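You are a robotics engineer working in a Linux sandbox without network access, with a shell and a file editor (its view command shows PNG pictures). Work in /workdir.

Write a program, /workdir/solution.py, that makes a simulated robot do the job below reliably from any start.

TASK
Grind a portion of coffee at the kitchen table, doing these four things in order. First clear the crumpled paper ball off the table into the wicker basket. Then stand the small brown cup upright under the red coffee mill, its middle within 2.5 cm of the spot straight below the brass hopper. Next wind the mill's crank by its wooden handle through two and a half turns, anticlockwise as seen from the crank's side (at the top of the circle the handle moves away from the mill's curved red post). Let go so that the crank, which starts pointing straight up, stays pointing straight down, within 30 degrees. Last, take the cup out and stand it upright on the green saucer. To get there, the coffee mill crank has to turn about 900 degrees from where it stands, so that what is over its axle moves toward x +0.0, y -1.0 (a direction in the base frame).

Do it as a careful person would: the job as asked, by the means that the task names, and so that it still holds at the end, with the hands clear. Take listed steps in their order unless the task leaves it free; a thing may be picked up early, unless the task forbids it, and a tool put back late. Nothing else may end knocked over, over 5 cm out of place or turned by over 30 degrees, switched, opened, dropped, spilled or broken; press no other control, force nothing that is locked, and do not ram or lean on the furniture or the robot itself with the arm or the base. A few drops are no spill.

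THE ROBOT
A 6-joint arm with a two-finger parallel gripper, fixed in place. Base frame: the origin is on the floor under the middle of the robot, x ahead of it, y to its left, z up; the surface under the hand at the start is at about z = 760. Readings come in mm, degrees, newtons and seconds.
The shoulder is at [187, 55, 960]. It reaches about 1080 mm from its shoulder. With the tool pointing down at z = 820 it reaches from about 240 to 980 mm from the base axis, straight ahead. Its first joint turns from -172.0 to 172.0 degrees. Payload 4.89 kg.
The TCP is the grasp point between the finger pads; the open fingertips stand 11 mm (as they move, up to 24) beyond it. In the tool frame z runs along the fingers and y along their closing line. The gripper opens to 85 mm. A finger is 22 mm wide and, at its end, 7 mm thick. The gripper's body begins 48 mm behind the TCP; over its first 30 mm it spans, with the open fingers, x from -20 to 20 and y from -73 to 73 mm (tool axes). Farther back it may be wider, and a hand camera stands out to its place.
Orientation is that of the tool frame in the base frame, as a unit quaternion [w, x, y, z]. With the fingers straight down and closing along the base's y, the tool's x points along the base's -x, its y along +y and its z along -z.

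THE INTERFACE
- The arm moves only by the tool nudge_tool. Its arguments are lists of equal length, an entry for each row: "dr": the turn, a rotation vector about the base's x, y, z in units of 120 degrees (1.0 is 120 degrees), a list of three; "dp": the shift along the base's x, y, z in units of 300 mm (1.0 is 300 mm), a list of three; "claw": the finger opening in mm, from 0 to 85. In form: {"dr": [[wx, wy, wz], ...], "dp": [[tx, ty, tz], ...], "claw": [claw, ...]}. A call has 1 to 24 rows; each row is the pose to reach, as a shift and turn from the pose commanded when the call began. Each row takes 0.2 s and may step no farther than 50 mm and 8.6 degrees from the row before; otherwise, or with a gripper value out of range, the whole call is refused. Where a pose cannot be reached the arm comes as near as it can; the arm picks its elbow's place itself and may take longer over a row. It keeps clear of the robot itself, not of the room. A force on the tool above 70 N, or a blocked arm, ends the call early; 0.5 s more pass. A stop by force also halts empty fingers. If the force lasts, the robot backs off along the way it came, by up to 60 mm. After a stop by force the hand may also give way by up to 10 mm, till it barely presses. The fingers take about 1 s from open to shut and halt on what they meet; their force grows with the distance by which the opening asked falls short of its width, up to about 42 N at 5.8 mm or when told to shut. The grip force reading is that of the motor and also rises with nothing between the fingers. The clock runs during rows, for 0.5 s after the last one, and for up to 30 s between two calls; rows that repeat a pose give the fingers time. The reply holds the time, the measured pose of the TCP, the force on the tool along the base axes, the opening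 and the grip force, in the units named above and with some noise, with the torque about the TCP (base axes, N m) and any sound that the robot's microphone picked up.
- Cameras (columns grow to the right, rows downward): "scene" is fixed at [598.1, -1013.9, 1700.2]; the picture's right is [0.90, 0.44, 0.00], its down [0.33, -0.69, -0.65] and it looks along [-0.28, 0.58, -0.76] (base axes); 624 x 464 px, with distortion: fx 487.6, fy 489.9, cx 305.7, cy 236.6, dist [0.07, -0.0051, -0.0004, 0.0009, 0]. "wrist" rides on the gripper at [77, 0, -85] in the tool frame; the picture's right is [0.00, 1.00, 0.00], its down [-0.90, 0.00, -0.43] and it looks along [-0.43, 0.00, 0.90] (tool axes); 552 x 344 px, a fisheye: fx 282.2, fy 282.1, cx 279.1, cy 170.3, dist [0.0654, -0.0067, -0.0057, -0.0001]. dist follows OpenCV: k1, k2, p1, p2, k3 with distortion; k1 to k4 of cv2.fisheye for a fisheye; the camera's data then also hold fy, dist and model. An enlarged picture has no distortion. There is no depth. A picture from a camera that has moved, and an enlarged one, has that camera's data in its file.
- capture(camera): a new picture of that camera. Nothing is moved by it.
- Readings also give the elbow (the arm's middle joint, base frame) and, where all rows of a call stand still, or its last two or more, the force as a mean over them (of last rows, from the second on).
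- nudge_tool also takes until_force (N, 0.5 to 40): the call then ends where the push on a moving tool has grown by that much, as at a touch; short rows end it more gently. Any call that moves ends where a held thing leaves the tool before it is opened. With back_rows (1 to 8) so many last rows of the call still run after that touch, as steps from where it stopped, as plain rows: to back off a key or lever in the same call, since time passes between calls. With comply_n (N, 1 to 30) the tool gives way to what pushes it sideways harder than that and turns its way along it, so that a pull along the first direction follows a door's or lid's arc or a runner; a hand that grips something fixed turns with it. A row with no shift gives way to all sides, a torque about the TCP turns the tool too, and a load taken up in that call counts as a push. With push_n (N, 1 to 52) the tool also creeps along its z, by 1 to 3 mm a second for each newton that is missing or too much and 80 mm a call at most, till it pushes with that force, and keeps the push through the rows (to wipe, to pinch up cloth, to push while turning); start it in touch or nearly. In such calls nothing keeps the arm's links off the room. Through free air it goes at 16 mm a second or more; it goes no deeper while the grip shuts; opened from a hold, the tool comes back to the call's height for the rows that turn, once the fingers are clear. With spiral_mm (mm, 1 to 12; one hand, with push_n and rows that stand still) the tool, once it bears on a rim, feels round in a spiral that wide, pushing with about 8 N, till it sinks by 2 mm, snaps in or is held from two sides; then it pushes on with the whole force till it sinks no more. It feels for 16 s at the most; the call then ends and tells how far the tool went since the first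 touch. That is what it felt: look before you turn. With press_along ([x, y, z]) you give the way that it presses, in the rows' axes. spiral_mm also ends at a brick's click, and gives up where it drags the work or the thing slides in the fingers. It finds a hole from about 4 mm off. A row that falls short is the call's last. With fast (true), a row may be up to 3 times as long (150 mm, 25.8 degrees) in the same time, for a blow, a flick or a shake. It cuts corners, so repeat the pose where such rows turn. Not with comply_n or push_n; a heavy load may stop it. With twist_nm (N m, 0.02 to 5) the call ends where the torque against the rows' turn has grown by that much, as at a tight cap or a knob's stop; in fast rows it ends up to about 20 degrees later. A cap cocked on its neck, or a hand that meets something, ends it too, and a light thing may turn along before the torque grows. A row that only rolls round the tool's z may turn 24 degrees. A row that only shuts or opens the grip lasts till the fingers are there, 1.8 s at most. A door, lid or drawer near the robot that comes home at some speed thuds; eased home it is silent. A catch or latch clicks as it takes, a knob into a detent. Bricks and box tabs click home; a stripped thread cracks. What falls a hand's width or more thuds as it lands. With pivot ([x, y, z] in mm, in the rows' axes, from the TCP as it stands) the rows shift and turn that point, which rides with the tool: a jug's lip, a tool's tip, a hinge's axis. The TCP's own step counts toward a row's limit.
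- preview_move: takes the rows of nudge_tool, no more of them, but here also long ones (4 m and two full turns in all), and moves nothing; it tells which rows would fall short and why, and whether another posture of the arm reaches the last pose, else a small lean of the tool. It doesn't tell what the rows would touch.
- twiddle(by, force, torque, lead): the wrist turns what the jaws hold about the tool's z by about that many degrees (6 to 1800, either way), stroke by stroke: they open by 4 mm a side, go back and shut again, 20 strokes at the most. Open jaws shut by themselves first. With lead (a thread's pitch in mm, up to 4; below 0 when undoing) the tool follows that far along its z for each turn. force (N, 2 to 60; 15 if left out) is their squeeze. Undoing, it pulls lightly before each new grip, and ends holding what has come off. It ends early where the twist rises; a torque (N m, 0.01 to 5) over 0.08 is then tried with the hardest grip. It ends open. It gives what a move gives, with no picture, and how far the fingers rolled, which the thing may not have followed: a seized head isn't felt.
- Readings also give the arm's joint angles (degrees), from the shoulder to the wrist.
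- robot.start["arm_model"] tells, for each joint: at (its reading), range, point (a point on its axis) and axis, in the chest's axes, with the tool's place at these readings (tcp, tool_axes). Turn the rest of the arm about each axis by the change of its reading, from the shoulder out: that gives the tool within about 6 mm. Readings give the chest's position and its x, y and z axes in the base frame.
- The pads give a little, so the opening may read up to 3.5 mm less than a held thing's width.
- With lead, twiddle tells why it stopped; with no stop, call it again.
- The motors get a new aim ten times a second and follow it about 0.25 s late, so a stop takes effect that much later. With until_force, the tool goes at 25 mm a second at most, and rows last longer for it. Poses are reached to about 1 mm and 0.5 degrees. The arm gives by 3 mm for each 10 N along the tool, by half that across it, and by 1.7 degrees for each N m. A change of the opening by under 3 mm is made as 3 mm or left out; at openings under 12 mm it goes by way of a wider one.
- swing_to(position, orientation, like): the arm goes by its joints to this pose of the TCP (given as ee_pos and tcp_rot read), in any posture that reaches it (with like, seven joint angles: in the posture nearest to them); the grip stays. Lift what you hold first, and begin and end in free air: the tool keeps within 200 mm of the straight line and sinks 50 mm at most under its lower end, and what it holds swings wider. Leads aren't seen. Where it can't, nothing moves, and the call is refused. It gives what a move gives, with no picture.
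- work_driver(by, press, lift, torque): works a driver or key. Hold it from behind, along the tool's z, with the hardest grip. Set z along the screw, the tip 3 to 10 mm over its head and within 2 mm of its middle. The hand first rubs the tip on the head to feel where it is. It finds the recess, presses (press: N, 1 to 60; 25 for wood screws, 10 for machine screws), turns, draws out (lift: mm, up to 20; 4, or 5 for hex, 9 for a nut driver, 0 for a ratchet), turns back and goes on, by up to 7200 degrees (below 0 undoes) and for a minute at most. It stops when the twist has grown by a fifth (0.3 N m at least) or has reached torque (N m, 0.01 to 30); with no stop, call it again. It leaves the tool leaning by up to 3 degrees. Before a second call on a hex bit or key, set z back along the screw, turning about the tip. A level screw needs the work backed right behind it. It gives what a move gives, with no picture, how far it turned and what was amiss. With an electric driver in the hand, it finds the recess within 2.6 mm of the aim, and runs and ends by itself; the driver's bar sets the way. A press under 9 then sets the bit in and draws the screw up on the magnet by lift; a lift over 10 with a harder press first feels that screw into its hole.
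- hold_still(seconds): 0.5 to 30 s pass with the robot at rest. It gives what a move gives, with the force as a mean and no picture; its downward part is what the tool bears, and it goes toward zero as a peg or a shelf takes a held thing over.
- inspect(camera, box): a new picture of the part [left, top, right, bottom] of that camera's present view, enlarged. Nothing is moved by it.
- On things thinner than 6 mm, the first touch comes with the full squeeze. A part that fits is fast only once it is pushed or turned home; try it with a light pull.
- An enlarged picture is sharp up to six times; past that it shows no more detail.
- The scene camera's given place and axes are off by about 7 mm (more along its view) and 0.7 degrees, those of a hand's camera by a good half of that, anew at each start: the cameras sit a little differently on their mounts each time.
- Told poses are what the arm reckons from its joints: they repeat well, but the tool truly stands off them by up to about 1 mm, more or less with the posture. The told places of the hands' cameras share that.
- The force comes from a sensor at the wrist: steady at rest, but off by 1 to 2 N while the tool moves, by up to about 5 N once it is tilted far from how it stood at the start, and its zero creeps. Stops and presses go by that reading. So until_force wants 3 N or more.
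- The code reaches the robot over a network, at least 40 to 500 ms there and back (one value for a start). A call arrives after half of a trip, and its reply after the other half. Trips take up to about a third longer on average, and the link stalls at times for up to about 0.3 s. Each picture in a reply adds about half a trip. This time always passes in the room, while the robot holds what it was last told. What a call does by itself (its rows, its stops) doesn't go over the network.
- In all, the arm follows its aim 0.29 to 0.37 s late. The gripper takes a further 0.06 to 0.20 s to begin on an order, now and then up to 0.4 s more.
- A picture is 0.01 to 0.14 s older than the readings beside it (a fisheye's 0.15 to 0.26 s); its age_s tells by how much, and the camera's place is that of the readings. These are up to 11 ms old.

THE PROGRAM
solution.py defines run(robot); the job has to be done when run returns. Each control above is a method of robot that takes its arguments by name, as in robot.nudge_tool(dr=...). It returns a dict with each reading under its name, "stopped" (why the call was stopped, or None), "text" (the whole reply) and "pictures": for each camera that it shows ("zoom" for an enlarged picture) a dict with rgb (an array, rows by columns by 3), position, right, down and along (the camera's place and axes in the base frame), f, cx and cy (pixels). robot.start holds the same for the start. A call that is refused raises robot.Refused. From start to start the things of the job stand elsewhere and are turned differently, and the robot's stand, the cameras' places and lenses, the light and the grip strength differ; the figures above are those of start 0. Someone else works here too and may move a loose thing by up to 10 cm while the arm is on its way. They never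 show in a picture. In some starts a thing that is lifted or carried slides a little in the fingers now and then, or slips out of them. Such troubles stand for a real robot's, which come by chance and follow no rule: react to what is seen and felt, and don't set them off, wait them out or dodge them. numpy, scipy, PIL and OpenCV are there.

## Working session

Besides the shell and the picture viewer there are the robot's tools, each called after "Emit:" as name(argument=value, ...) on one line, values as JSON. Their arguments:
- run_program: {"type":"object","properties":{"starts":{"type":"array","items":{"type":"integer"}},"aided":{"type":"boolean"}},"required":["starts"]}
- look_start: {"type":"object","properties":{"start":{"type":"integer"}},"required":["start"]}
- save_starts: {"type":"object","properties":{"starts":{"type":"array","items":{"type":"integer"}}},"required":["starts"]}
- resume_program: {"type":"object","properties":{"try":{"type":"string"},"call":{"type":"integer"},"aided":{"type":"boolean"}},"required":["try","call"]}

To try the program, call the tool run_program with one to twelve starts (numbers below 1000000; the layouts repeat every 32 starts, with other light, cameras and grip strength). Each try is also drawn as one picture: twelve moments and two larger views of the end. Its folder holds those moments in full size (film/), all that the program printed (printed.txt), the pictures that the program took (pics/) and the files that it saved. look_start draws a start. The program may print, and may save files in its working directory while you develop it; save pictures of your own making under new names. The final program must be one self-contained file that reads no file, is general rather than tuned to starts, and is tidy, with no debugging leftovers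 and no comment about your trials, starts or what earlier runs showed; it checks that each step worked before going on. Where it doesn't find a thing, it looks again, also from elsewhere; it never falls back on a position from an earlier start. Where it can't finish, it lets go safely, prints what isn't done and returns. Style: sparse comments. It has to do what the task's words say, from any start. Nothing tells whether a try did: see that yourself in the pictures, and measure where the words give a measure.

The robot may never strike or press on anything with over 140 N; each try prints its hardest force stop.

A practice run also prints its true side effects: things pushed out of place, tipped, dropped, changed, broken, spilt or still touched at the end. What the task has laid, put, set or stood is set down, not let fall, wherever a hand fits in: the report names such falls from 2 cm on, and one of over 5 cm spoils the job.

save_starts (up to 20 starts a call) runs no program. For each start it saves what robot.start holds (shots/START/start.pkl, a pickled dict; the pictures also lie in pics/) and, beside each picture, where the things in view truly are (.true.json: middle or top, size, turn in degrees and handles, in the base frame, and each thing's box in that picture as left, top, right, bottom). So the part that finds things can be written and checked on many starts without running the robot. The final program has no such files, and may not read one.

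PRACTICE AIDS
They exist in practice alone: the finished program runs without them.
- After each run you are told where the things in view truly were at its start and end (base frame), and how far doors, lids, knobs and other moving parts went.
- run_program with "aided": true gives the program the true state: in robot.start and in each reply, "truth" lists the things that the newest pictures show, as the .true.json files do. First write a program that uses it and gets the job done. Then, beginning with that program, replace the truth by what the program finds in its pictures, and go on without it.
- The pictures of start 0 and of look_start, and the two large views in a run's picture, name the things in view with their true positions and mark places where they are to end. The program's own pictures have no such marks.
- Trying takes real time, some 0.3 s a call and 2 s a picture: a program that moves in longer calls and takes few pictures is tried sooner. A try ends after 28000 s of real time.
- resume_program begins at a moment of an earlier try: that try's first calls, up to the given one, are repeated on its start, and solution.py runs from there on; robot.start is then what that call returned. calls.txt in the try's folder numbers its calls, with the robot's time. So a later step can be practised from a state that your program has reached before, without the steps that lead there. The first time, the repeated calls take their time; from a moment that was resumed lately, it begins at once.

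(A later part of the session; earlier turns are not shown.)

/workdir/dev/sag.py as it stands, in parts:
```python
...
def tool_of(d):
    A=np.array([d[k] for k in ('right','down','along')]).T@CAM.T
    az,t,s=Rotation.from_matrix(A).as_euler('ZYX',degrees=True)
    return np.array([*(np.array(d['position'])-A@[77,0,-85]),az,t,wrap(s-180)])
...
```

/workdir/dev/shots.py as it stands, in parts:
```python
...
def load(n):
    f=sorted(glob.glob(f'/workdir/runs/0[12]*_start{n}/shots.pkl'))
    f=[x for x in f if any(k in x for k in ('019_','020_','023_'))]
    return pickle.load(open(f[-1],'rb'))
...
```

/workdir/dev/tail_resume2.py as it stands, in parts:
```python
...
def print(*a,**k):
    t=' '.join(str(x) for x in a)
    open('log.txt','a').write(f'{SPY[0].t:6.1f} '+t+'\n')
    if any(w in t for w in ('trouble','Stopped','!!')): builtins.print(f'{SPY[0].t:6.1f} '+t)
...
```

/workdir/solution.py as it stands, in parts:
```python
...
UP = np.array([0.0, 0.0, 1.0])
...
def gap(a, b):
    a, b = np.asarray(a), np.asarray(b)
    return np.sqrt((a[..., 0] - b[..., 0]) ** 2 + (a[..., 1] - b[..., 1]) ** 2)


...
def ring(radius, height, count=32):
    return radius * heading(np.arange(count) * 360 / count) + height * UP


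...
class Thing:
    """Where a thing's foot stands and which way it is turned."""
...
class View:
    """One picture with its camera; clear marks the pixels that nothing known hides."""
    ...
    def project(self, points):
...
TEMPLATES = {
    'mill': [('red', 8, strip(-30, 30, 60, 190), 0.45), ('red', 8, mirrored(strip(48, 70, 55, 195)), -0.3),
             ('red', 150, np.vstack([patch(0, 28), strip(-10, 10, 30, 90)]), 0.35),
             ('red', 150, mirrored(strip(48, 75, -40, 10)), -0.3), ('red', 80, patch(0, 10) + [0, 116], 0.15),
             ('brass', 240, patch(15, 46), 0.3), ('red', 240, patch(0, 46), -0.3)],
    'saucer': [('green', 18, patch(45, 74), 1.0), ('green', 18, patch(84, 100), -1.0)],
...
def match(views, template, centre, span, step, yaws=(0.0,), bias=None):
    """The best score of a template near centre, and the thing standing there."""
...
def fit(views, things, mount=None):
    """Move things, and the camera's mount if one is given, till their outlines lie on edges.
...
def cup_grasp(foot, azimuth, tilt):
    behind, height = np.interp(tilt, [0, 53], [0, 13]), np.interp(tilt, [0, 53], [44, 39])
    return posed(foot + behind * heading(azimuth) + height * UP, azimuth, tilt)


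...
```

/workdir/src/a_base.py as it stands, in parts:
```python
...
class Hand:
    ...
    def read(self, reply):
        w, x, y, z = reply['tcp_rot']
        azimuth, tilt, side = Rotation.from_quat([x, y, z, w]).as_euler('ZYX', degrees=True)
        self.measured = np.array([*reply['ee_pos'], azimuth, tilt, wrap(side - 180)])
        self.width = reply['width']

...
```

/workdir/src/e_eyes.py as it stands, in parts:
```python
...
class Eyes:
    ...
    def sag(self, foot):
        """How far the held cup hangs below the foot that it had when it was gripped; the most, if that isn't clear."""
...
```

Emit:
run_program(starts=[224,225,226,227,228,229,230,231])

```text
start 224: the program ran to its end; ended at 441 s after 229 calls; force stops 0; side effects: none; picture: runs/046_start224/film.png
truly, at the start (base frame, mm): paper ball middle [220.0, -781.0, 778.0], turned 56.0 degrees; wicker basket middle [240.0, -365.0, 812.0], turned -101.0 degrees; coffee cup middle [430.0, -530.0, 789.0], turned -63.0 degrees; spot under the coffee mill top [470.0, -445.0, 760.0], turned 0.0 degrees; coffee mill crank middle [550.0, -445.0, 963.0], turned to 0.0 degrees (shut 0.0, open 360.0); glass saucer middle [600.0, -600.0, 771.0], turned 0.0 degrees
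truly, at the end (base frame, mm): paper ball middle [252.0, -372.0, 784.0], turned 43.0 degrees; wicker basket middle [240.0, -365.0, 812.0], turned -101.0 degrees; coffee cup middle [594.0, -606.0, 796.0], turned -134.0 degrees; spot under the coffee mill top [470.0, -445.0, 760.0], turned 0.0 degrees; coffee mill crank middle [550.0, -443.0, 867.0], turned to 901.9 degrees (shut 0.0, open 360.0); glass saucer middle [600.0, -600.0, 771.0], turned 0.0 degrees
truly, parts that move: coffee mill crank turns from 0 (shut) to 360 (open) degrees: 0 at the start, 0 to 901.9 on the way, 901.9 at the end; nutcracker lever turns from 0 (shut) to 76 (open) degrees: 0 at the start, 0 to 0 on the way, 0 at the end; pastry press lever turns from 0 (shut) to 76 (open) degrees: 0 at the start, 0 to 0 on the way, 0 at the end
All four steps are done.

start 225: the program ran to its end; ended at 507 s after 239 calls; force stops 0; side effects: none; picture: runs/046_start225/film.png
truly, at the start (base frame, mm): paper ball middle [511.0, 595.0, 778.0], turned 44.0 degrees; wicker basket middle [455.0, 299.0, 812.0], turned 138.0 degrees; coffee cup middle [211.0, 465.0, 789.0], turned -53.0 degrees; spot under the coffee mill top [230.0, 612.0, 760.0], turned 135.0 degrees; coffee mill crank middle [173.0, 668.0, 963.0], turned to 0.0 degrees (shut 0.0, open 360.0); glass saucer middle [247.0, 813.0, 771.0], turned 135.0 degrees; nutcracker lever middle [21.0, 771.0, 950.0], turned to 0.0 degrees (shut 0.0, open 76.0)
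truly, at the end (base frame, mm): paper ball middle [485.0, 324.0, 784.0], turned -49.0 degrees; wicker basket middle [455.0, 299.0, 812.0], turned 138.0 degrees; coffee cup middle [256.0, 811.0, 796.0], turned -10.0 degrees; spot under the coffee mill top [230.0, 612.0, 760.0], turned 135.0 degrees; coffee mill crank middle [172.0, 667.0, 867.0], turned to 902.0 degrees (shut 0.0, open 360.0); glass saucer middle [247.0, 813.0, 771.0], turned 135.0 degrees; nutcracker lever middle [21.0, 771.0, 950.0], turned to 0.0 degrees (shut 0.0, open 76.0)
truly, parts that move: coffee mill crank turns from 0 (shut) to 360 (open) degrees: 0 at the start, -0.1 to 902 on the way, 902 at the end; nutcracker lever turns from 0 (shut) to 76 (open) degrees: 0 at the start, 0 to 0 on the way, 0 at the end; pastry press lever turns from 0 (shut) to 76 (open) degrees: 0 at the start, 0 to 0 on the way, 0 at the end
All four steps are done.

start 226: the program ran to its end; ended at 412 s after 213 calls; force stops 0; side effects: none; picture: runs/046_start226/film.png
truly, at the start (base frame, mm): paper ball middle [758.0, 130.0, 778.0], turned -178.0 degrees; wicker basket middle [474.0, -6.0, 812.0], turned 145.0 degrees; coffee cup middle [445.0, 253.0, 789.0], turned 139.0 degrees; spot under the coffee mill top [545.0, 370.0, 760.0], turned 90.0 degrees; coffee mill crank middle [545.0, 450.0, 963.0], turned to 0.0 degrees (shut 0.0, open 360.0); glass saucer middle [700.0, 500.0, 771.0], turned 90.0 degrees
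truly, at the end (base frame, mm): paper ball middle [446.0, -9.0, 784.0], turned 166.0 degrees; wicker basket middle [474.0, -6.0, 812.0], turned 145.0 degrees; coffee cup middle [692.0, 507.0, 796.0], turned 139.0 degrees; spot under the coffee mill top [545.0, 370.0, 760.0], turned 90.0 degrees; coffee mill crank middle [543.0, 450.0, 867.0], turned to 902.1 degrees (shut 0.0, open 360.0); glass saucer middle [700.0, 500.0, 771.0], turned 90.0 degrees
truly, parts that move: coffee mill crank turns from 0 (shut) to 360 (open) degrees: 0 at the start, 0 to 902.1 on the way, 902.1 at the end; nutcracker lever turns from 0 (shut) to 76 (open) degrees: 0 at the start, 0 to 0 on the way, 0 at the end; pastry press lever turns from 0 (shut) to 76 (open) degrees: 0 at the start, 0 to 0 on the way, 0 at the end; flip turns from 0 (shut) to 125 (open) degrees: -0 at the start, -0 to -0 on the way, -0 at the end
All four steps are done.

start 227: the program ran to its end; ended at 433 s after 225 calls; force stops 0; side effects: none; picture: runs/046_start227/film.png
truly, at the start (base frame, mm): paper ball middle [616.0, -555.0, 778.0], turned 117.0 degrees; wicker basket middle [322.0, -398.0, 812.0], turned 133.0 degrees; coffee cup middle [527.0, -306.0, 789.0], turned -60.0 degrees; spot under the coffee mill top [576.0, -195.0, 760.0], turned 45.0 degrees; coffee mill crank middle [633.0, -138.0, 963.0], turned to 0.0 degrees (shut 0.0, open 360.0); glass saucer middle [778.0, -212.0, 771.0], turned 45.0 degrees; nutcracker lever middle [735.0, 14.0, 950.0], turned to 0.0 degrees (shut 0.0, open 76.0)
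truly, at the end (base frame, mm): paper ball middle [306.0, -363.0, 784.0], turned 89.0 degrees; wicker basket middle [322.0, -398.0, 812.0], turned 133.0 degrees; coffee cup middle [780.0, -222.0, 796.0], turned -78.0 degrees; spot under the coffee mill top [576.0, -195.0, 760.0], turned 45.0 degrees; coffee mill crank middle [631.0, -137.0, 867.0], turned to 902.1 degrees (shut 0.0, open 360.0); glass saucer middle [778.0, -212.0, 771.0], turned 45.0 degrees; nutcracker lever middle [735.0, 14.0, 950.0], turned to 0.0 degrees (shut 0.0, open 76.0)
truly, parts that move: coffee mill crank turns from 0 (shut) to 360 (open) degrees: 0 at the start, 0 to 902.1 on the way, 902.1 at the end; nutcracker lever turns from 0 (shut) to 76 (open) degrees: 0 at the start, 0 to 0 on the way, 0 at the end; pastry press lever turns from 0 (shut) to 76 (open) degrees: 0 at the start, 0 to 0 on the way, 0 at the end
All four steps are done.

start 228: the program ran to its end; ended at 533 s after 258 calls; force stops 0; side effects: none; picture: runs/046_start228/film.png
truly, at the start (base frame, mm): paper ball middle [357.0, -735.0, 778.0], turned 80.0 degrees; wicker basket middle [232.0, -347.0, 812.0], turned 2.0 degrees; coffee cup middle [537.0, -528.0, 789.0], turned -135.0 degrees; spot under the coffee mill top [570.0, -445.0, 760.0], turned 0.0 degrees; coffee mill crank middle [650.0, -445.0, 963.0], turned to 0.0 degrees (shut 0.0, open 360.0); glass saucer middle [700.0, -600.0, 771.0], turned 0.0 degrees
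truly, at the end (base frame, mm): paper ball middle [278.0, -339.0, 784.0], turned 102.0 degrees; wicker basket middle [232.0, -347.0, 812.0], turned 2.0 degrees; coffee cup middle [692.0, -604.0, 796.0], turned -157.0 degrees; spot under the coffee mill top [570.0, -445.0, 760.0], turned 0.0 degrees; coffee mill crank middle [650.0, -444.0, 867.0], turned to 901.1 degrees (shut 0.0, open 360.0); glass saucer middle [700.0, -600.0, 771.0], turned 0.0 degrees
truly, parts that move: coffee mill crank turns from 0 (shut) to 360 (open) degrees: 0 at the start, 0 to 901.1 on the way, 901.1 at the end; nutcracker lever turns from 0 (shut) to 76 (open) degrees: 0 at the start, 0 to 0 on the way, 0 at the end; pastry press lever turns from 0 (shut) to 76 (open) degrees: 0 at the start, 0 to 0 on the way, 0 at the end
All four steps are done.

start 229: the program ran to its end; ended at 454 s after 229 calls; force stops 0; side effects: none; picture: runs/046_start229/film.png
truly, at the start (base frame, mm): paper ball middle [922.0, -31.0, 778.0], turned -21.0 degrees; wicker basket middle [540.0, -198.0, 812.0], turned 99.0 degrees; coffee cup middle [523.0, 28.0, 789.0], turned -130.0 degrees; spot under the coffee mill top [595.0, 220.0, 760.0], turned 90.0 degrees; coffee mill crank middle [595.0, 300.0, 963.0], turned to 0.0 degrees (shut 0.0, open 360.0); glass saucer middle [750.0, 350.0, 771.0], turned 90.0 degrees
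truly, at the end (base frame, mm): paper ball middle [567.0, -197.0, 784.0], turned 9.0 degrees; wicker basket middle [540.0, -198.0, 812.0], turned 99.0 degrees; coffee cup middle [745.0, 357.0, 796.0], turned 135.0 degrees; spot under the coffee mill top [595.0, 220.0, 760.0], turned 90.0 degrees; coffee mill crank middle [593.0, 300.0, 867.0], turned to 902.5 degrees (shut 0.0, open 360.0); glass saucer middle [750.0, 350.0, 771.0], turned 90.0 degrees
truly, parts that move: coffee mill crank turns from 0 (shut) to 360 (open) degrees: 0 at the start, -0.1 to 902.5 on the way, 902.5 at the end; nutcracker lever turns from 0 (shut) to 76 (open) degrees: 0 at the start, 0 to 0 on the way, 0 at the end; pastry press lever turns from 0 (shut) to 76 (open) degrees: 0 at the start, 0 to 0 on the way, 0 at the end
All four steps are done.

start 230: the program ran to its end; ended at 505 s after 223 calls; force stops 0; side effects: none; picture: runs/046_start230/film.png
truly, at the start (base frame, mm): paper ball middle [589.0, 500.0, 778.0], turned -63.0 degrees; wicker basket middle [441.0, 201.0, 812.0], turned -137.0 degrees; coffee cup middle [376.0, 504.0, 789.0], turned -149.0 degrees; spot under the coffee mill top [265.0, 506.0, 760.0], turned 135.0 degrees; coffee mill crank middle [209.0, 562.0, 963.0], turned to 0.0 degrees (shut 0.0, open 360.0); glass saucer middle [283.0, 707.0, 771.0], turned 135.0 degrees; nutcracker lever middle [57.0, 665.0, 950.0], turned to 0.0 degrees (shut 0.0, open 76.0); pastry press lever middle [-130.0, 818.0, 943.0], turned to 0.0 degrees (shut 0.0, open 76.0); nutcracker middle [83.0, 691.0, 801.0], turned 135.0 degrees
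truly, at the end (base frame, mm): paper ball middle [423.0, 214.0, 784.0], turned -25.0 degrees; wicker basket middle [441.0, 201.0, 812.0], turned -137.0 degrees; coffee cup middle [273.0, 707.0, 796.0], turned -178.0 degrees; spot under the coffee mill top [265.0, 506.0, 760.0], turned 135.0 degrees; coffee mill crank middle [208.0, 561.0, 867.0], turned to 901.3 degrees (shut 0.0, open 360.0); glass saucer middle [283.0, 707.0, 771.0], turned 135.0 degrees; nutcracker lever middle [57.0, 665.0, 950.0], turned to 0.0 degrees (shut 0.0, open 76.0); pastry press lever middle [-130.0, 818.0, 943.0], turned to 0.0 degrees (shut 0.0, open 76.0); nutcracker middle [83.0, 691.0, 801.0], turned 135.0 degrees
truly, parts that move: coffee mill crank turns from 0 (shut) to 360 (open) degrees: 0 at the start, 0 to 901.3 on the way, 901.3 at the end; nutcracker lever turns from 0 (shut) to 76 (open) degrees: 0 at the start, 0 to 0 on the way, 0 at the end; pastry press lever turns from 0 (shut) to 76 (open) degrees: 0 at the start, 0 to 0 on the way, 0 at the end; flip turns from 0 (shut) to 125 (open) degrees: -0 at the start, -0 to -0 on the way, -0 at the end; flip turns from 0 (shut) to 125 (open) degrees: -0 at the start, -0 to -0 on the way, -0 at the end; flip turns from 0 (shut) to 125 (open) degrees: -0 at the start, -0 to -0 on the way, -0 at the end
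All four steps are done.

start 231: the program ran to its end; ended at 469 s after 213 calls; force stops 0; side effects: none; picture: runs/046_start231/film.png
truly, at the start (base frame, mm): paper ball middle [487.0, 541.0, 778.0], turned -33.0 degrees; wicker basket middle [412.0, 246.0, 812.0], turned 52.0 degrees; coffee cup middle [312.0, 538.0, 789.0], turned 154.0 degrees; spot under the coffee mill top [194.0, 576.0, 760.0], turned 135.0 degrees; coffee mill crank middle [138.0, 633.0, 963.0], turned to 0.0 degrees (shut 0.0, open 360.0); glass saucer middle [212.0, 778.0, 771.0], turned 135.0 degrees
truly, at the end (base frame, mm): paper ball middle [391.0, 245.0, 784.0], turned -16.0 degrees; wicker basket middle [412.0, 246.0, 812.0], turned 52.0 degrees; coffee cup middle [203.0, 778.0, 796.0], turned 170.0 degrees; spot under the coffee mill top [194.0, 576.0, 760.0], turned 135.0 degrees; coffee mill crank middle [136.0, 631.0, 867.0], turned to 902.9 degrees (shut 0.0, open 360.0); glass saucer middle [212.0, 778.0, 771.0], turned 135.0 degrees
truly, parts that move: coffee mill crank turns from 0 (shut) to 360 (open) degrees: 0 at the start, -0.1 to 902.9 on the way, 902.9 at the end; nutcracker lever turns from 0 (shut) to 76 (open) degrees: 0 at the start, 0 to 0 on the way, 0 at the end; pastry press lever turns from 0 (shut) to 76 (open) degrees: 0 at the start, 0 to 0 on the way, 0 at the end
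All four steps are done.
```

```bash
cd /workdir && cat dev/under.py && echo ---- && cat dev/sag.py && echo ---- && python3 dev/under.py '04[56]_*'; for d in runs/04[456]_*; do cmp -s $d/solution.py solution.py || echo "differs $d"; done; for d in runs/04[456]_*; do echo -n "$(basename $d):$(grep -c . $d/printed.txt) "; done
```

```text
import sys; sys.path.insert(0,'/workdir/dev')
exec(open('/workdir/dev/env.py').read())
from PIL import Image
def spot_of(s):
    for k in range(s%32,600,32):
        for f in glob.glob(f'/workdir/shots/{k}/pics/*.true.json'):
            T=json.load(open(f)); T=T if isinstance(T,list) else T.get('things',T)
            for t in T:
                if t['name'].startswith('spot'): return np.array(t['top'],float)
ims=[]
for run_ in sorted(glob.glob('/workdir/runs/'+sys.argv[1])):
    s=int(run_.split('start')[1]); spot=spot_of(s); out=[]; best=None
    for f in sorted(glob.glob(run_+'/pics/*_wrist.json')):
        d=json.load(open(f)); d['rgb']=np.array(Image.open(f[:-4]+'png').convert('RGB'))
        if gap(d['position'],spot)>330 or not 900<d['position'][2]<1130: continue
        v=View(d); sc,c=match([v],TEMPLATES['cup'],spot,40,2.5)
        sh=fit([v],{'cup':c})[1]['cup']
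        if sh>0.6 and sc>0.6:
            out.append(f"{os.path.basename(f)[:3]}:{gap(c.foot,spot):.1f}")
            if best is None: best=(d['rgb'].copy(),v)
    print(s,' '.join(out))
    if best:
        im,v=best
        for r,col in ((30.2,(0,255,0)),(55.2,(0,255,255))):
            cv2.polylines(im,[v.project(spot+ring(r,58.5)).round().astype(np.int32)],True,col,1)
        x,y=np.clip(v.project((spot+58*UP)[None])[0].astype(int),[130,110],[422,234]); im=im[y-110:y+110,x-130:x+130].copy()
        cv2.putText(im,str(s),(4,16),0,0.55,(255,255,255),2); ims.append(im)
while len(ims)%4: ims.append(ims[0]*0)
Image.fromarray(np.vstack([np.hstack(ims[i:i+4]) for i in range(0,len(ims),4)])).save('/workdir/view/under.jpg',quality=85)
----
import sys; sys.path.insert(0,'/workdir/dev')
exec(open('/workdir/dev/env.py').read())
from PIL import Image
CAM=np.array([[0,1,0],[-0.9023,0,-0.431],[-0.431,0,0.9023]]).T
def tool_of(d):
    A=np.array([d[k] for k in ('right','down','along')]).T@CAM.T
    az,t,s=Rotation.from_matrix(A).as_euler('ZYX',degrees=True)
    return np.array([*(np.array(d['position'])-A@[77,0,-85]),az,t,wrap(s-180)])
if __name__=='__main__':
  for run_ in sorted(glob.glob('/workdir/runs/'+sys.argv[1])):
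    out=[]
    for f in sorted(glob.glob(run_+'/pics/*_wrist.json')):
        d=json.load(open(f)); p=tool_of(d)
        if not (830<p[2]<845 and p[4]<30): continue
        d['rgb']=np.array(Image.open(f[:-4]+'png').convert('RGB')); v=View(d)
        foot=p[:3]-cup_grasp(np.zeros(3),p[3],p[4])[:3]; res=[]
        for dz in range(-6,34,2):
            c=Thing(foot-dz*UP); sh=fit([v],{'cup':c})[1]['cup']; res.append((sh,dz,gap(c.foot,foot)))
        b=max(res,key=lambda r:r[0]-0.02*r[2])
        out.append(f"{os.path.basename(f)[:3]} tilt {p[4]:.0f} z {foot[2]-760:.0f}: sag {b[1]} share {b[0]:.2f} xy {b[2]:.1f}")
    print(run_.split('/')[-1],' | '.join(out))
----
212 139:5.0 219:5.8
213 156:5.4 235:5.8
214 118:9.3 204:9.6
215 124:4.1 209:3.3
216 137:6.2 217:6.3
217 140:9.2 219:8.5 235:60.8 238:61.9 241:61.3
218 147:3.0 231:3.3
219 143:3.3 227:11.0
220 138:2.3 222:3.8
221 126:16.7 143:7.2 227:6.0
222 161:7.4 239:6.3
223 122:10.7 207:8.9
224 
225 143:3.0 235:2.2
226 119:4.4 205:4.7
227 137:4.3 217:2.4
228 140:15.1 156:2.6 256:2.7
229 138:2.0 222:1.9
230 138:8.1 217:9.0
231 121:0.7 206:2.9
044_start200:1 044_start201:1 044_start202:1 044_start203:1 044_start204:1 044_start205:1 044_start206:1 044_start207:1 044_start208:1 044_start209:1 044_start210:1 044_start211:1 045_start212:1 045_start213:1 045_start214:1 045_start215:1 045_start216:1 045_start217:1 045_start218:1 045_start219:1 045_start220:1 045_start221:1 045_start222:1 045_start223:1 046_start224:1 046_start225:1 046_start226:1 046_start227:1 046_start228:1 046_start229:1 046_start230:1 046_start231:1 
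```

View /workdir/runs/046_start228/film.png

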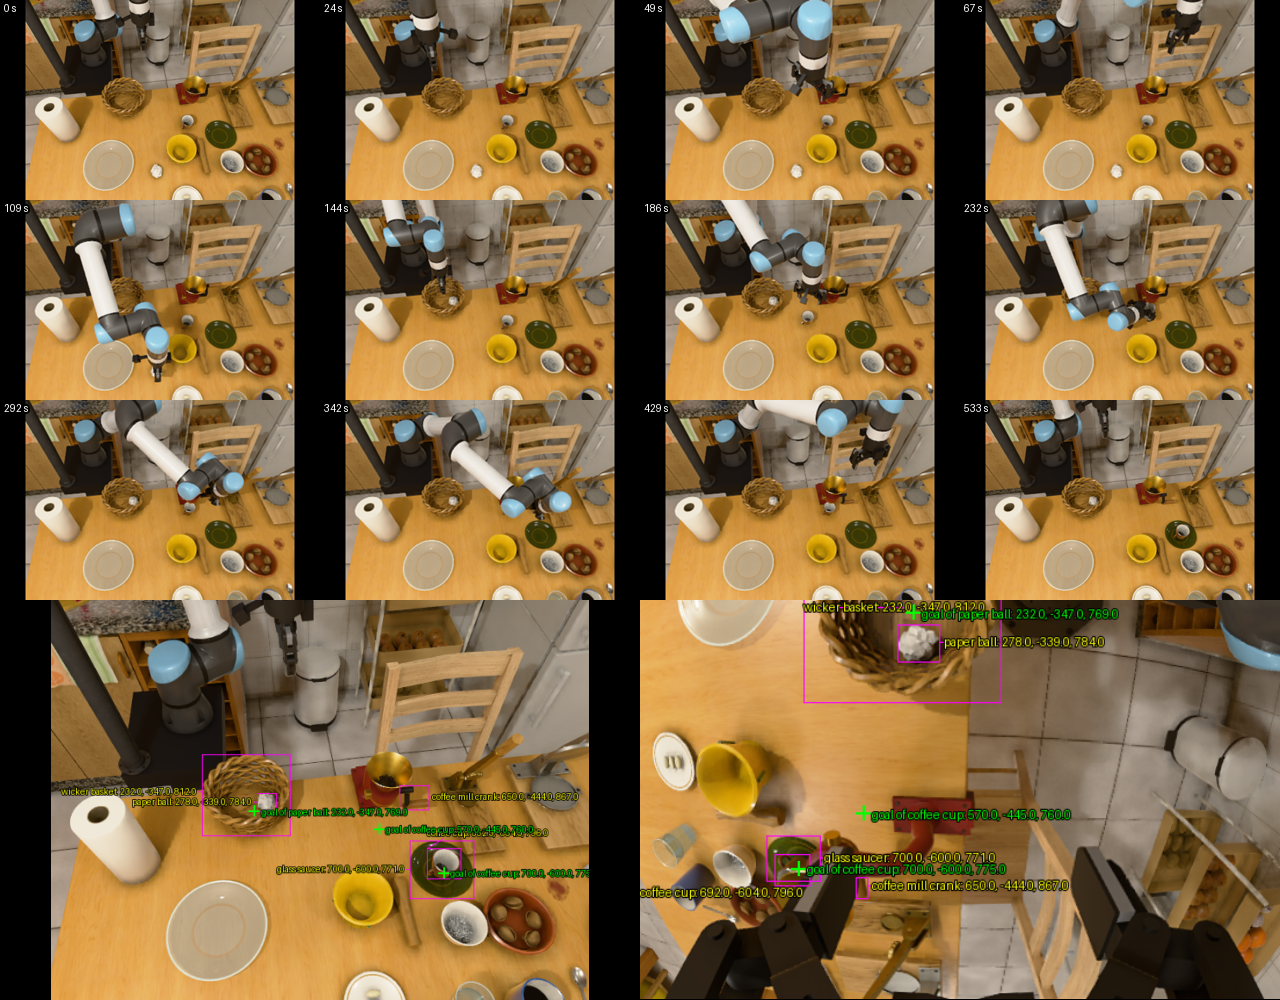

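```bash
cd /workdir && python3 dev/sag.py '04[456]_*' 2>&1 | cut -c1-150; for s in 045_start217 046_start224; do echo == $s; python3 - <<E
import sys; sys.argv=['x','x']
exec(open('/workdir/dev/sag.py').read().split("if __name__")[0])
for f in sorted(glob.glob('/workdir/runs/$s/pics/*_wrist.json'))[24:]:
    d=json.load(open(f)); print(os.path.basename(f)[:3], np.round(tool_of(d)).astype(int), end=' | ')
print()
E
done
python3 - <<E
import cv2,glob,numpy as np
for s in ('045_start217','046_start224'):
    fs=sorted(glob.glob(f'/workdir/runs/{s}/pics/*_wrist.png'))[-15:]
    ims=[]
    for f in fs:
        im=cv2.resize(cv2.imread(f),None,fx=0.6,fy=0.6,interpolation=cv2.INTER_AREA); cv2.putText(im,f.split('/')[-1][:3],(4,18),0,0.6,(255,255,255),2); ims.append(im)
    ims.append(ims[0]*0)
    cv2.imwrite(f'/tmp/{s}.jpg',np.vstack([np.hstack(ims[i:i+4]) for i in range(0,16,4)]))
E
```

```text
044_start200 244 tilt 12 z 39: sag 0 share 0.92 xy 3.0
044_start201 259 tilt 12 z 39: sag -2 share 0.93 xy 3.6
044_start202 266 tilt 12 z 39: sag -4 share 0.93 xy 5.3
044_start203 237 tilt 12 z 39: sag 8 share 0.88 xy 1.1
044_start204 292 tilt 12 z 39: sag 2 share 0.90 xy 3.2
044_start205 
044_start206 078 tilt 12 z 42: sag -6 share 0.35 xy 1.1 | 251 tilt 12 z 39: sag -2 share 0.90 xy 3.5
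044_start207 242 tilt 12 z 39: sag 0 share 0.85 xy 2.0
044_start208 231 tilt 12 z 38: sag 4 share 0.88 xy 4.6
044_start209 264 tilt 12 z 39: sag 6 share 0.88 xy 4.0
044_start210 270 tilt 12 z 39: sag -6 share 0.85 xy 8.3
044_start211 282 tilt 12 z 41: sag -6 share 0.87 xy 10.7
045_start212 252 tilt 12 z 39: sag -6 share 0.98 xy 3.1
045_start213 267 tilt 12 z 39: sag -2 share 0.90 xy 3.4
045_start214 237 tilt 12 z 39: sag -4 share 0.87 xy 9.2
045_start215 079 tilt 12 z 41: sag -4 share 0.20 xy 0.8 | 242 tilt 12 z 39: sag 2 share 0.87 xy 4.4
045_start216 250 tilt 12 z 39: sag -4 share 0.93 xy 5.3
045_start217 252 tilt 25 z 38: sag 4 share 0.93 xy 6.6
045_start218 264 tilt 12 z 39: sag 2 share 0.90 xy 1.1
045_start219 260 tilt 12 z 39: sag -4 share 0.97 xy 3.4
045_start220 255 tilt 12 z 39: sag 0 share 0.92 xy 1.0
045_start221 260 tilt 12 z 39: sag 2 share 0.90 xy 3.7
045_start222 272 tilt 12 z 38: sag -6 share 0.89 xy 5.7
045_start223 240 tilt 12 z 39: sag -2 share 0.97 xy 6.8
046_start224 254 tilt 25 z 39: sag -6 share 0.92 xy 2.7
046_start225 100 tilt 12 z 42: sag 6 share 0.22 xy 3.9 | 268 tilt 12 z 39: sag 0 share 0.88 xy 2.8
046_start226 238 tilt 12 z 38: sag 0 share 0.83 xy 1.9
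046_start227 250 tilt 12 z 41: sag 0 share 0.80 xy 1.5
046_start228 289 tilt 12 z 39: sag 2 share 0.92 xy 4.5
046_start229 
046_start230 250 tilt 12 z 39: sag 0 share 0.92 xy 6.7
046_start231 240 tilt 12 z 38: sag -6 share 0.88 xy 4.8
== 045_start217
103 [467  -6 936 -60   0   0] | 106 [439 181 969 -84   0   0] | 110 [452 172 863 -33  12   0] | 123 [586 190 969 -72   0   0] | 127 [603 156 855 -63  53   0] | 140 [604 205 940 -48  36   0] | 210 [ 545  380 1116   96    0    0] | 213 [ 545  380 1116 -168    0    0] | 216 [ 701  400  970 -168    0    0] | 219 [ 502  193  940 -120   36    0] | 223 [568 239 856 -51  53   0] | 235 [700 400 970 -72   0   0] | 238 [601 203 965 -60  12   0] | 241 [596 200 858 -69  25   0] | 249 [624 273 818 -60  25   0] | 252 [704 396 840 -51  25   0] | 258 [701 400 970 -48   0   0] | 262 [701 401 977 -48   0   0] | 
== 046_start224
098 [ 229 -364  937    0    0    0] | 103 [ 427 -521  969 -132    0    0] | 107 [ 427 -536  864  -88   12    0] | 121 [ 382 -496  966 -156   12    0] | 124 [ 384 -509  857 -136   53    1] | 137 [ 413 -509  940 -132   36    0] | 211 [ 581 -445 1115    0    0    0] | 215 [ 582 -445 1115   96    0    0] | 218 [ 601 -600  970   96    0    0] | 221 [ 390 -408  941  156   36    0] | 225 [ 440 -468  856 -142   53    0] | 236 [ 601 -600  970 -144    0    0] | 240 [ 410 -507  966 -132   12    0] | 243 [ 408 -507  858 -136   25    0] | 250 [ 464 -543  818 -115   25    0] | 254 [ 596 -603  841 -142   25    0] | 260 [ 601 -600  970 -144    0    0] | 263 [ 601 -600  977 -144    0    0] | 
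```

View /tmp/046_start224.jpg

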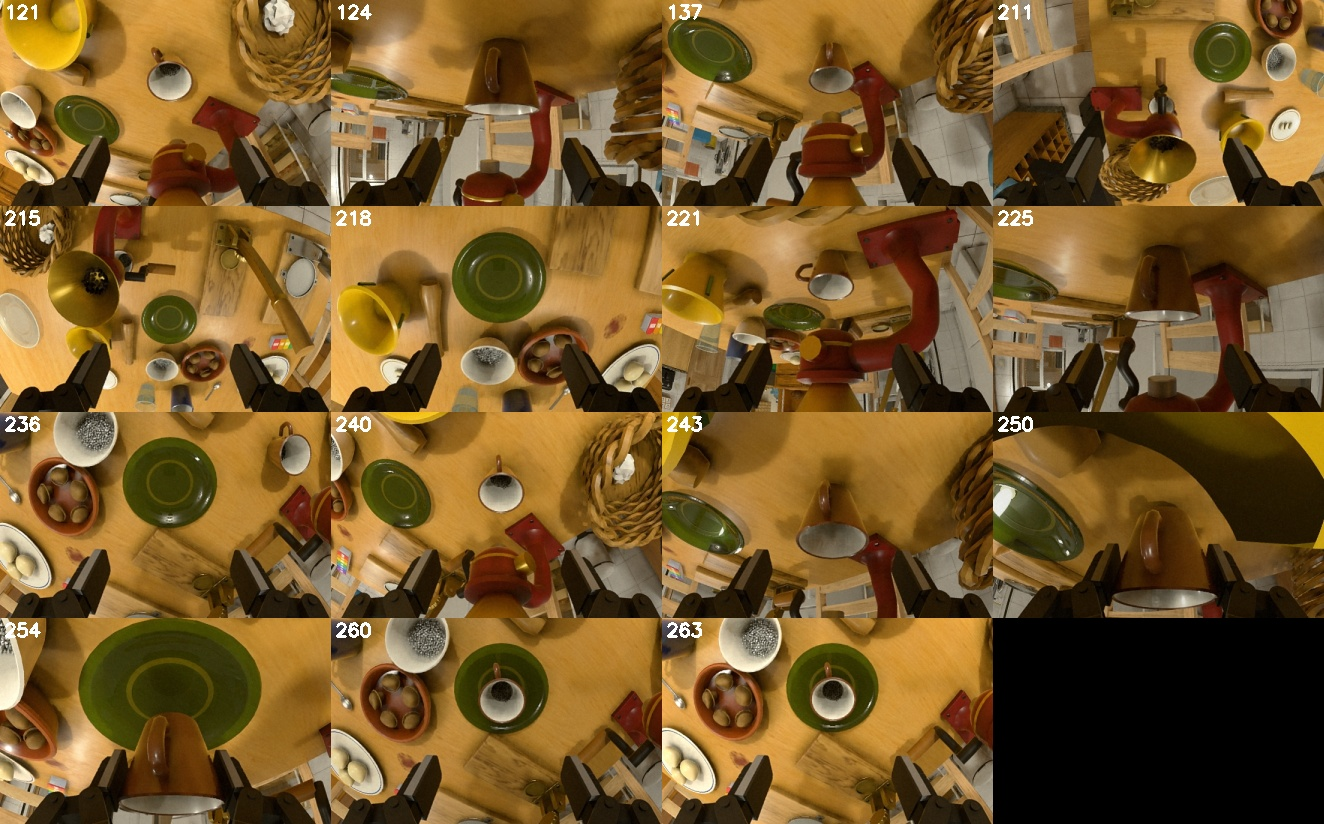

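View /tmp/045_start217.jpg

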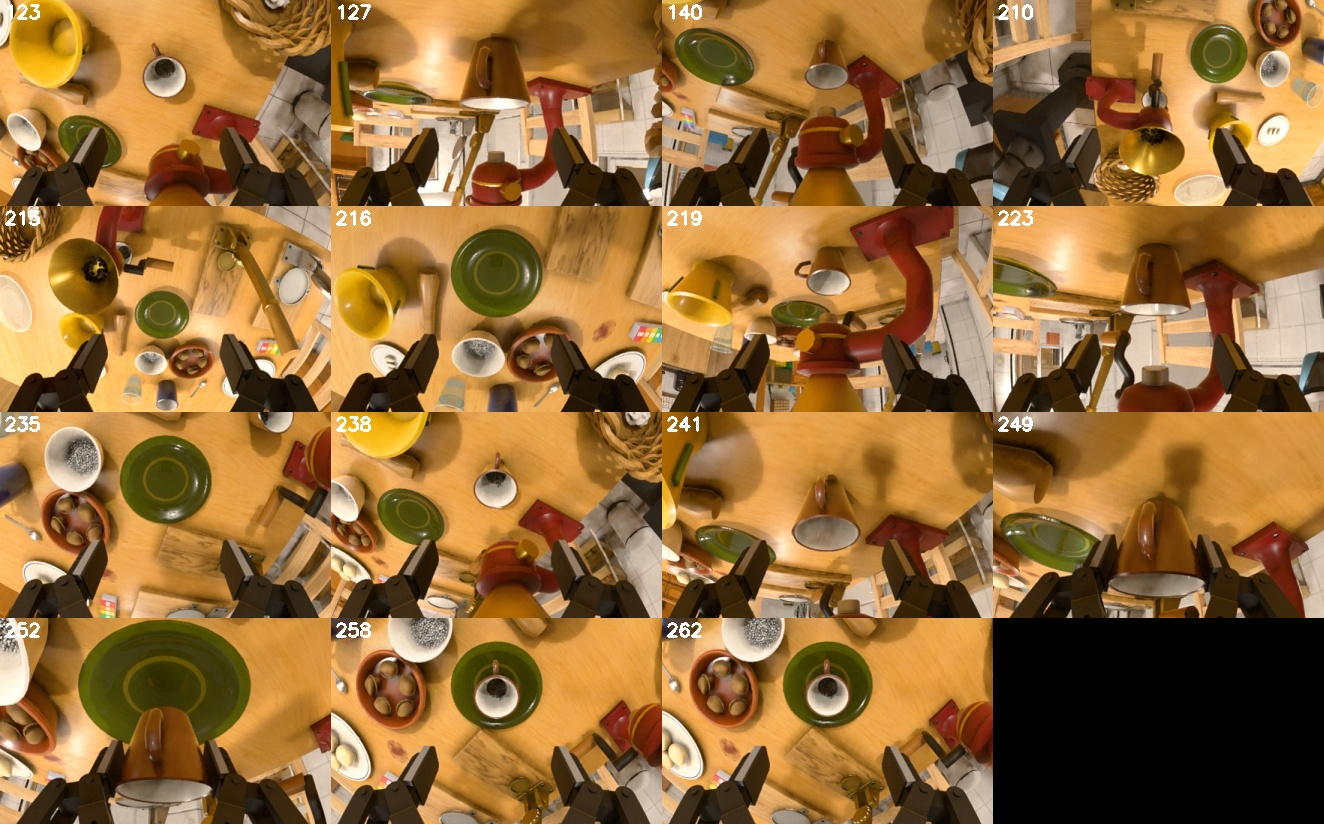

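```bash
cd /workdir && sed -e 's/spot=spot_of(s);/print("spot the script used:",spot_of(s)); spot=np.array([470.,-445,760]);/' dev/under.py > /tmp/under224.py && python3 /tmp/under224.py '046_start224'
python3 - <<'E'
import sys; sys.argv=['x','x']
exec(open('/workdir/dev/sag.py').read().split("if __name__")[0])
for s in ('044_start205','046_start229','044_start204','044_start211','045_start221','046_start228'):
    print('==',s)
    for f in sorted(glob.glob(f'/workdir/runs/{s}/pics/*_wrist.json'))[18:]:
        d=json.load(open(f)); p=tool_of(d)
        if p[2]<1100: print(os.path.basename(f)[:3], *np.round(p[:5]).astype(int), end=' | ')
    print()
E
```

```text
spot the script used: [ 470. -445.  760.]
224 
== 044_start205
071 543 -177 1050 -96 0 | 075 751 -24 928 -96 0 | 078 753 -29 846 -96 0 | 087 550 -167 930 -120 0 | 097 543 -176 1050 -120 0 | 100 550 -167 937 -120 0 | 104 477 111 969 -120 0 | 107 505 86 854 -41 53 | 122 654 155 940 -48 36 | 203 751 351 970 -168 0 | 206 557 139 940 -120 36 | 209 626 187 855 -47 53 | 221 751 351 970 -60 0 | 225 635 121 969 -60 0 | 228 646 109 863 -47 12 | 236 683 217 819 -29 12 | 239 752 348 858 -47 12 | 246 750 351 970 -48 0 | 249 750 350 977 -48 0 | 
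== 046_start229
068 533 -203 1050 108 0 | 072 919 -31 928 108 0 | 075 916 -28 846 108 0 | 086 548 -213 930 120 0 | 096 542 -202 1050 120 0 | 099 548 -213 937 120 0 | 103 529 35 969 120 0 | 107 528 35 865 -133 0 | 120 534 60 968 156 0 | 125 562 33 855 -43 53 | 138 653 155 941 -48 36 | 218 749 350 970 -180 0 | 222 551 143 941 -120 36 | 225 619 189 855 -49 53 | 237 750 349 970 -96 0 | 241 654 160 969 -48 0 | 244 662 146 863 -61 12 | 252 685 221 819 -16 12 | 255 752 347 851 -43 12 | 262 749 351 970 -48 0 | 265 749 350 976 -48 0 | 
== 044_start204
093 396 -208 1050 -108 0 | 096 819 -410 927 -108 0 | 100 822 -413 846 -114 0 | 110 405 -202 929 -120 0 | 120 399 -212 1050 -120 0 | 123 405 -202 937 -120 0 | 127 701 -70 969 -120 0 | 131 671 -82 858 -159 25 | 143 676 -54 969 -120 0 | 147 667 -92 855 -99 53 | 159 709 -70 941 -96 36 | 256 921 -1 970 144 0 | 259 633 -2 941 -168 36 | 262 716 -22 855 -93 53 | 274 920 -1 970 -108 0 | 277 676 -82 970 -108 0 | 280 676 -98 864 -93 12 | 289 781 -43 819 -53 12 | 292 921 -4 842 -93 12 | 299 920 -1 970 -96 0 | 302 921 0 977 -96 0 | 
== 044_start211
071 417 189 1050 -24 0 | 075 724 320 928 -24 0 | 078 729 320 846 -30 0 | 088 407 203 930 -60 0 | 098 412 192 1051 -60 0 | 101 406 202 937 -60 0 | 105 411 215 934 -72 12 | 108 537 495 970 -72 0 | 112 537 495 866 -145 0 | 125 503 430 969 -84 0 | 128 526 398 855 -55 53 | 141 504 505 941 -48 36 | 246 561 692 966 -168 12 | 250 401 493 941 -120 36 | 253 469 540 856 -49 53 | 265 612 662 966 -72 12 | 268 465 449 969 -72 0 | 271 477 442 863 -31 12 | 279 539 566 819 -23 12 | 282 602 699 844 -25 12 | 288 651 643 954 -48 24 | 292 620 677 974 -48 12 | 
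== 045_start221
071 530 253 1050 0 0 | 075 598 597 928 0 0 | 078 600 596 846 6 0 | 088 515 253 930 0 0 | 098 527 253 1050 0 0 | 102 515 253 937 0 0 | 105 552 245 937 -72 0 | 109 406 559 969 -72 0 | 112 431 530 856 -50 53 | 126 354 575 941 0 36 | 130 321 572 856 -2 53 | 143 354 576 941 0 36 | 224 285 777 970 -132 0 | 227 293 492 941 -72 36 | 230 303 573 855 -2 53 | 242 284 777 970 -24 0 | 246 365 533 969 -24 0 | 249 379 539 863 22 12 | 257 328 639 819 38 12 | 260 287 779 841 22 12 | 266 284 778 969 24 0 | 269 284 778 976 24 0 | 
== 046_start228
071 228 -345 1050 48 0 | 075 355 -735 927 48 0 | 079 360 -737 846 174 0 | 089 244 -345 930 180 0 | 099 232 -344 1049 180 0 | 102 244 -344 937 180 0 | 106 544 -521 969 -108 0 | 110 538 -536 864 -108 12 | 123 450 -484 968 -120 0 | 126 421 -510 856 -138 53 | 140 499 -497 941 -144 36 | 143 532 -479 855 -138 53 | 156 499 -497 940 -144 36 | 253 700 -601 970 96 0 | 256 490 -410 941 156 36 | 260 539 -466 856 -144 53 | 272 699 -601 970 -156 0 | 275 470 -486 969 -156 0 | 278 459 -496 863 -138 12 | 286 566 -534 818 -81 12 | 289 698 -602 842 -138 12 | 295 700 -600 970 -144 0 | 298 675 -618 973 -144 12 | Traceback (most recent call last):
  File "/tmp/under224.py", line 29, in <module>
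    Image.fromarray(np.vstack([np.hstack(ims[i:i+4]) for i in range(0,len(ims),4)])).save('/workdir/view/under.jpg',quality=85)
                    ~~~~~~~~~^^^^^^^^^^^^^^^^^^^^^^^^^^^^^^^^^^^^^^^^^^^^^^^^^^^^^^
    return _nx.concatenate(arrs, 0, dtype=dtype, casting=casting)
           ~~~~~~~~~~~~~~~^^^^^^^^^^^^^^^^^^^^^^^^^^^^^^^^^^^^^^^
ValueError: need at least one array to concatenate
```

```bash
cd /workdir && python3 - <<'E'
import sys; sys.argv=['x','x']
exec(open('/workdir/dev/sag.py').read().split("if __name__")[0])
def load(run,n):
    f=f'/workdir/runs/{run}/pics/{n}_wrist.json'; d=json.load(open(f)); d['rgb']=np.array(Image.open(f[:-4]+'png').convert('RGB')); return d,View(d)
ims=[]
spot=np.array([470.,-445,760])
for n in ('137','221'):
    d,v=load('046_start224',n); sc,c=match([v],TEMPLATES['cup'],spot,40,2.5); sh=fit([v],{'cup':c})[1]['cup']
    print(n,'score %.2f share %.2f off %.1f'%(sc,sh,gap(c.foot,spot)))
    im=d['rgb'].copy()
    for r,col in ((30.2,(0,255,0)),(55.2,(0,255,255))):
        cv2.polylines(im,[v.project(spot+ring(r,58.5)).round().astype(np.int32)],True,col,1)
    cv2.putText(im,'224/'+n,(4,18),0,0.6,(255,255,255),2); ims.append(im)
for run,n in (('044_start205','236'),('046_start229','252')):
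    d,v=load(run,n); p=tool_of(d); foot=p[:3]-cup_grasp(np.zeros(3),p[3],p[4])[:3]; res=[]
    for dz in range(-6,34,2):
        c=Thing(foot-dz*UP); sh=fit([v],{'cup':c})[1]['cup']; res.append((sh,dz,gap(c.foot,foot)))
    print(run,n,max(res,key=lambda r:r[0]-0.02*r[2]))
    im=d['rgb'].copy(); cv2.polylines(im,[v.project(foot+ring(30.2,58.5)).round().astype(np.int32)],True,(0,255,0),1)
    cv2.putText(im,run[-3:]+'/'+n,(4,18),0,0.6,(255,255,255),2); ims.append(im)
Image.fromarray(np.vstack([np.hstack(ims[:2]),np.hstack(ims[2:])])).save('/tmp/chk.png')
E
cmp solution.py final_v3.py && echo "final file unchanged"; grep -nE "open\(|pickle|truth|json|debug" solution.py
```

```text
137 score 1.09 share 0.53 off 7.5
221 score 1.15 share 0.45 off 6.7
044_start205 236 (np.float64(0.9166666666666666), 22, np.float64(7.028596265613219))
046_start229 252 (np.float64(0.75), 16, np.float64(4.549748991207556))
final file unchanged
```

View /tmp/chk.png

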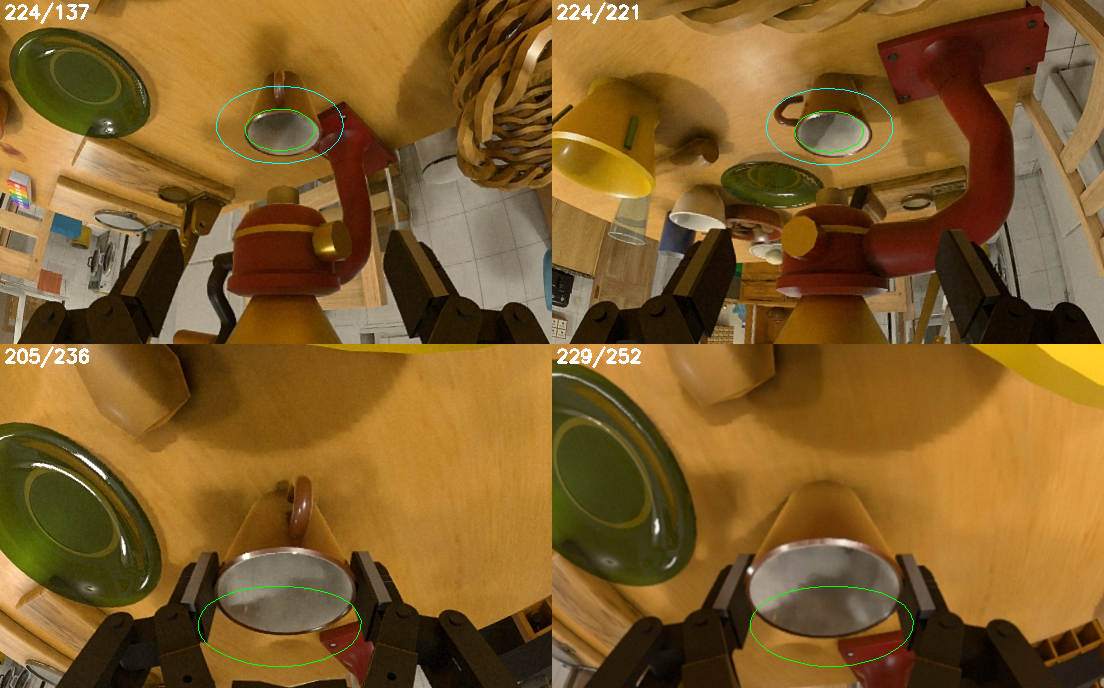

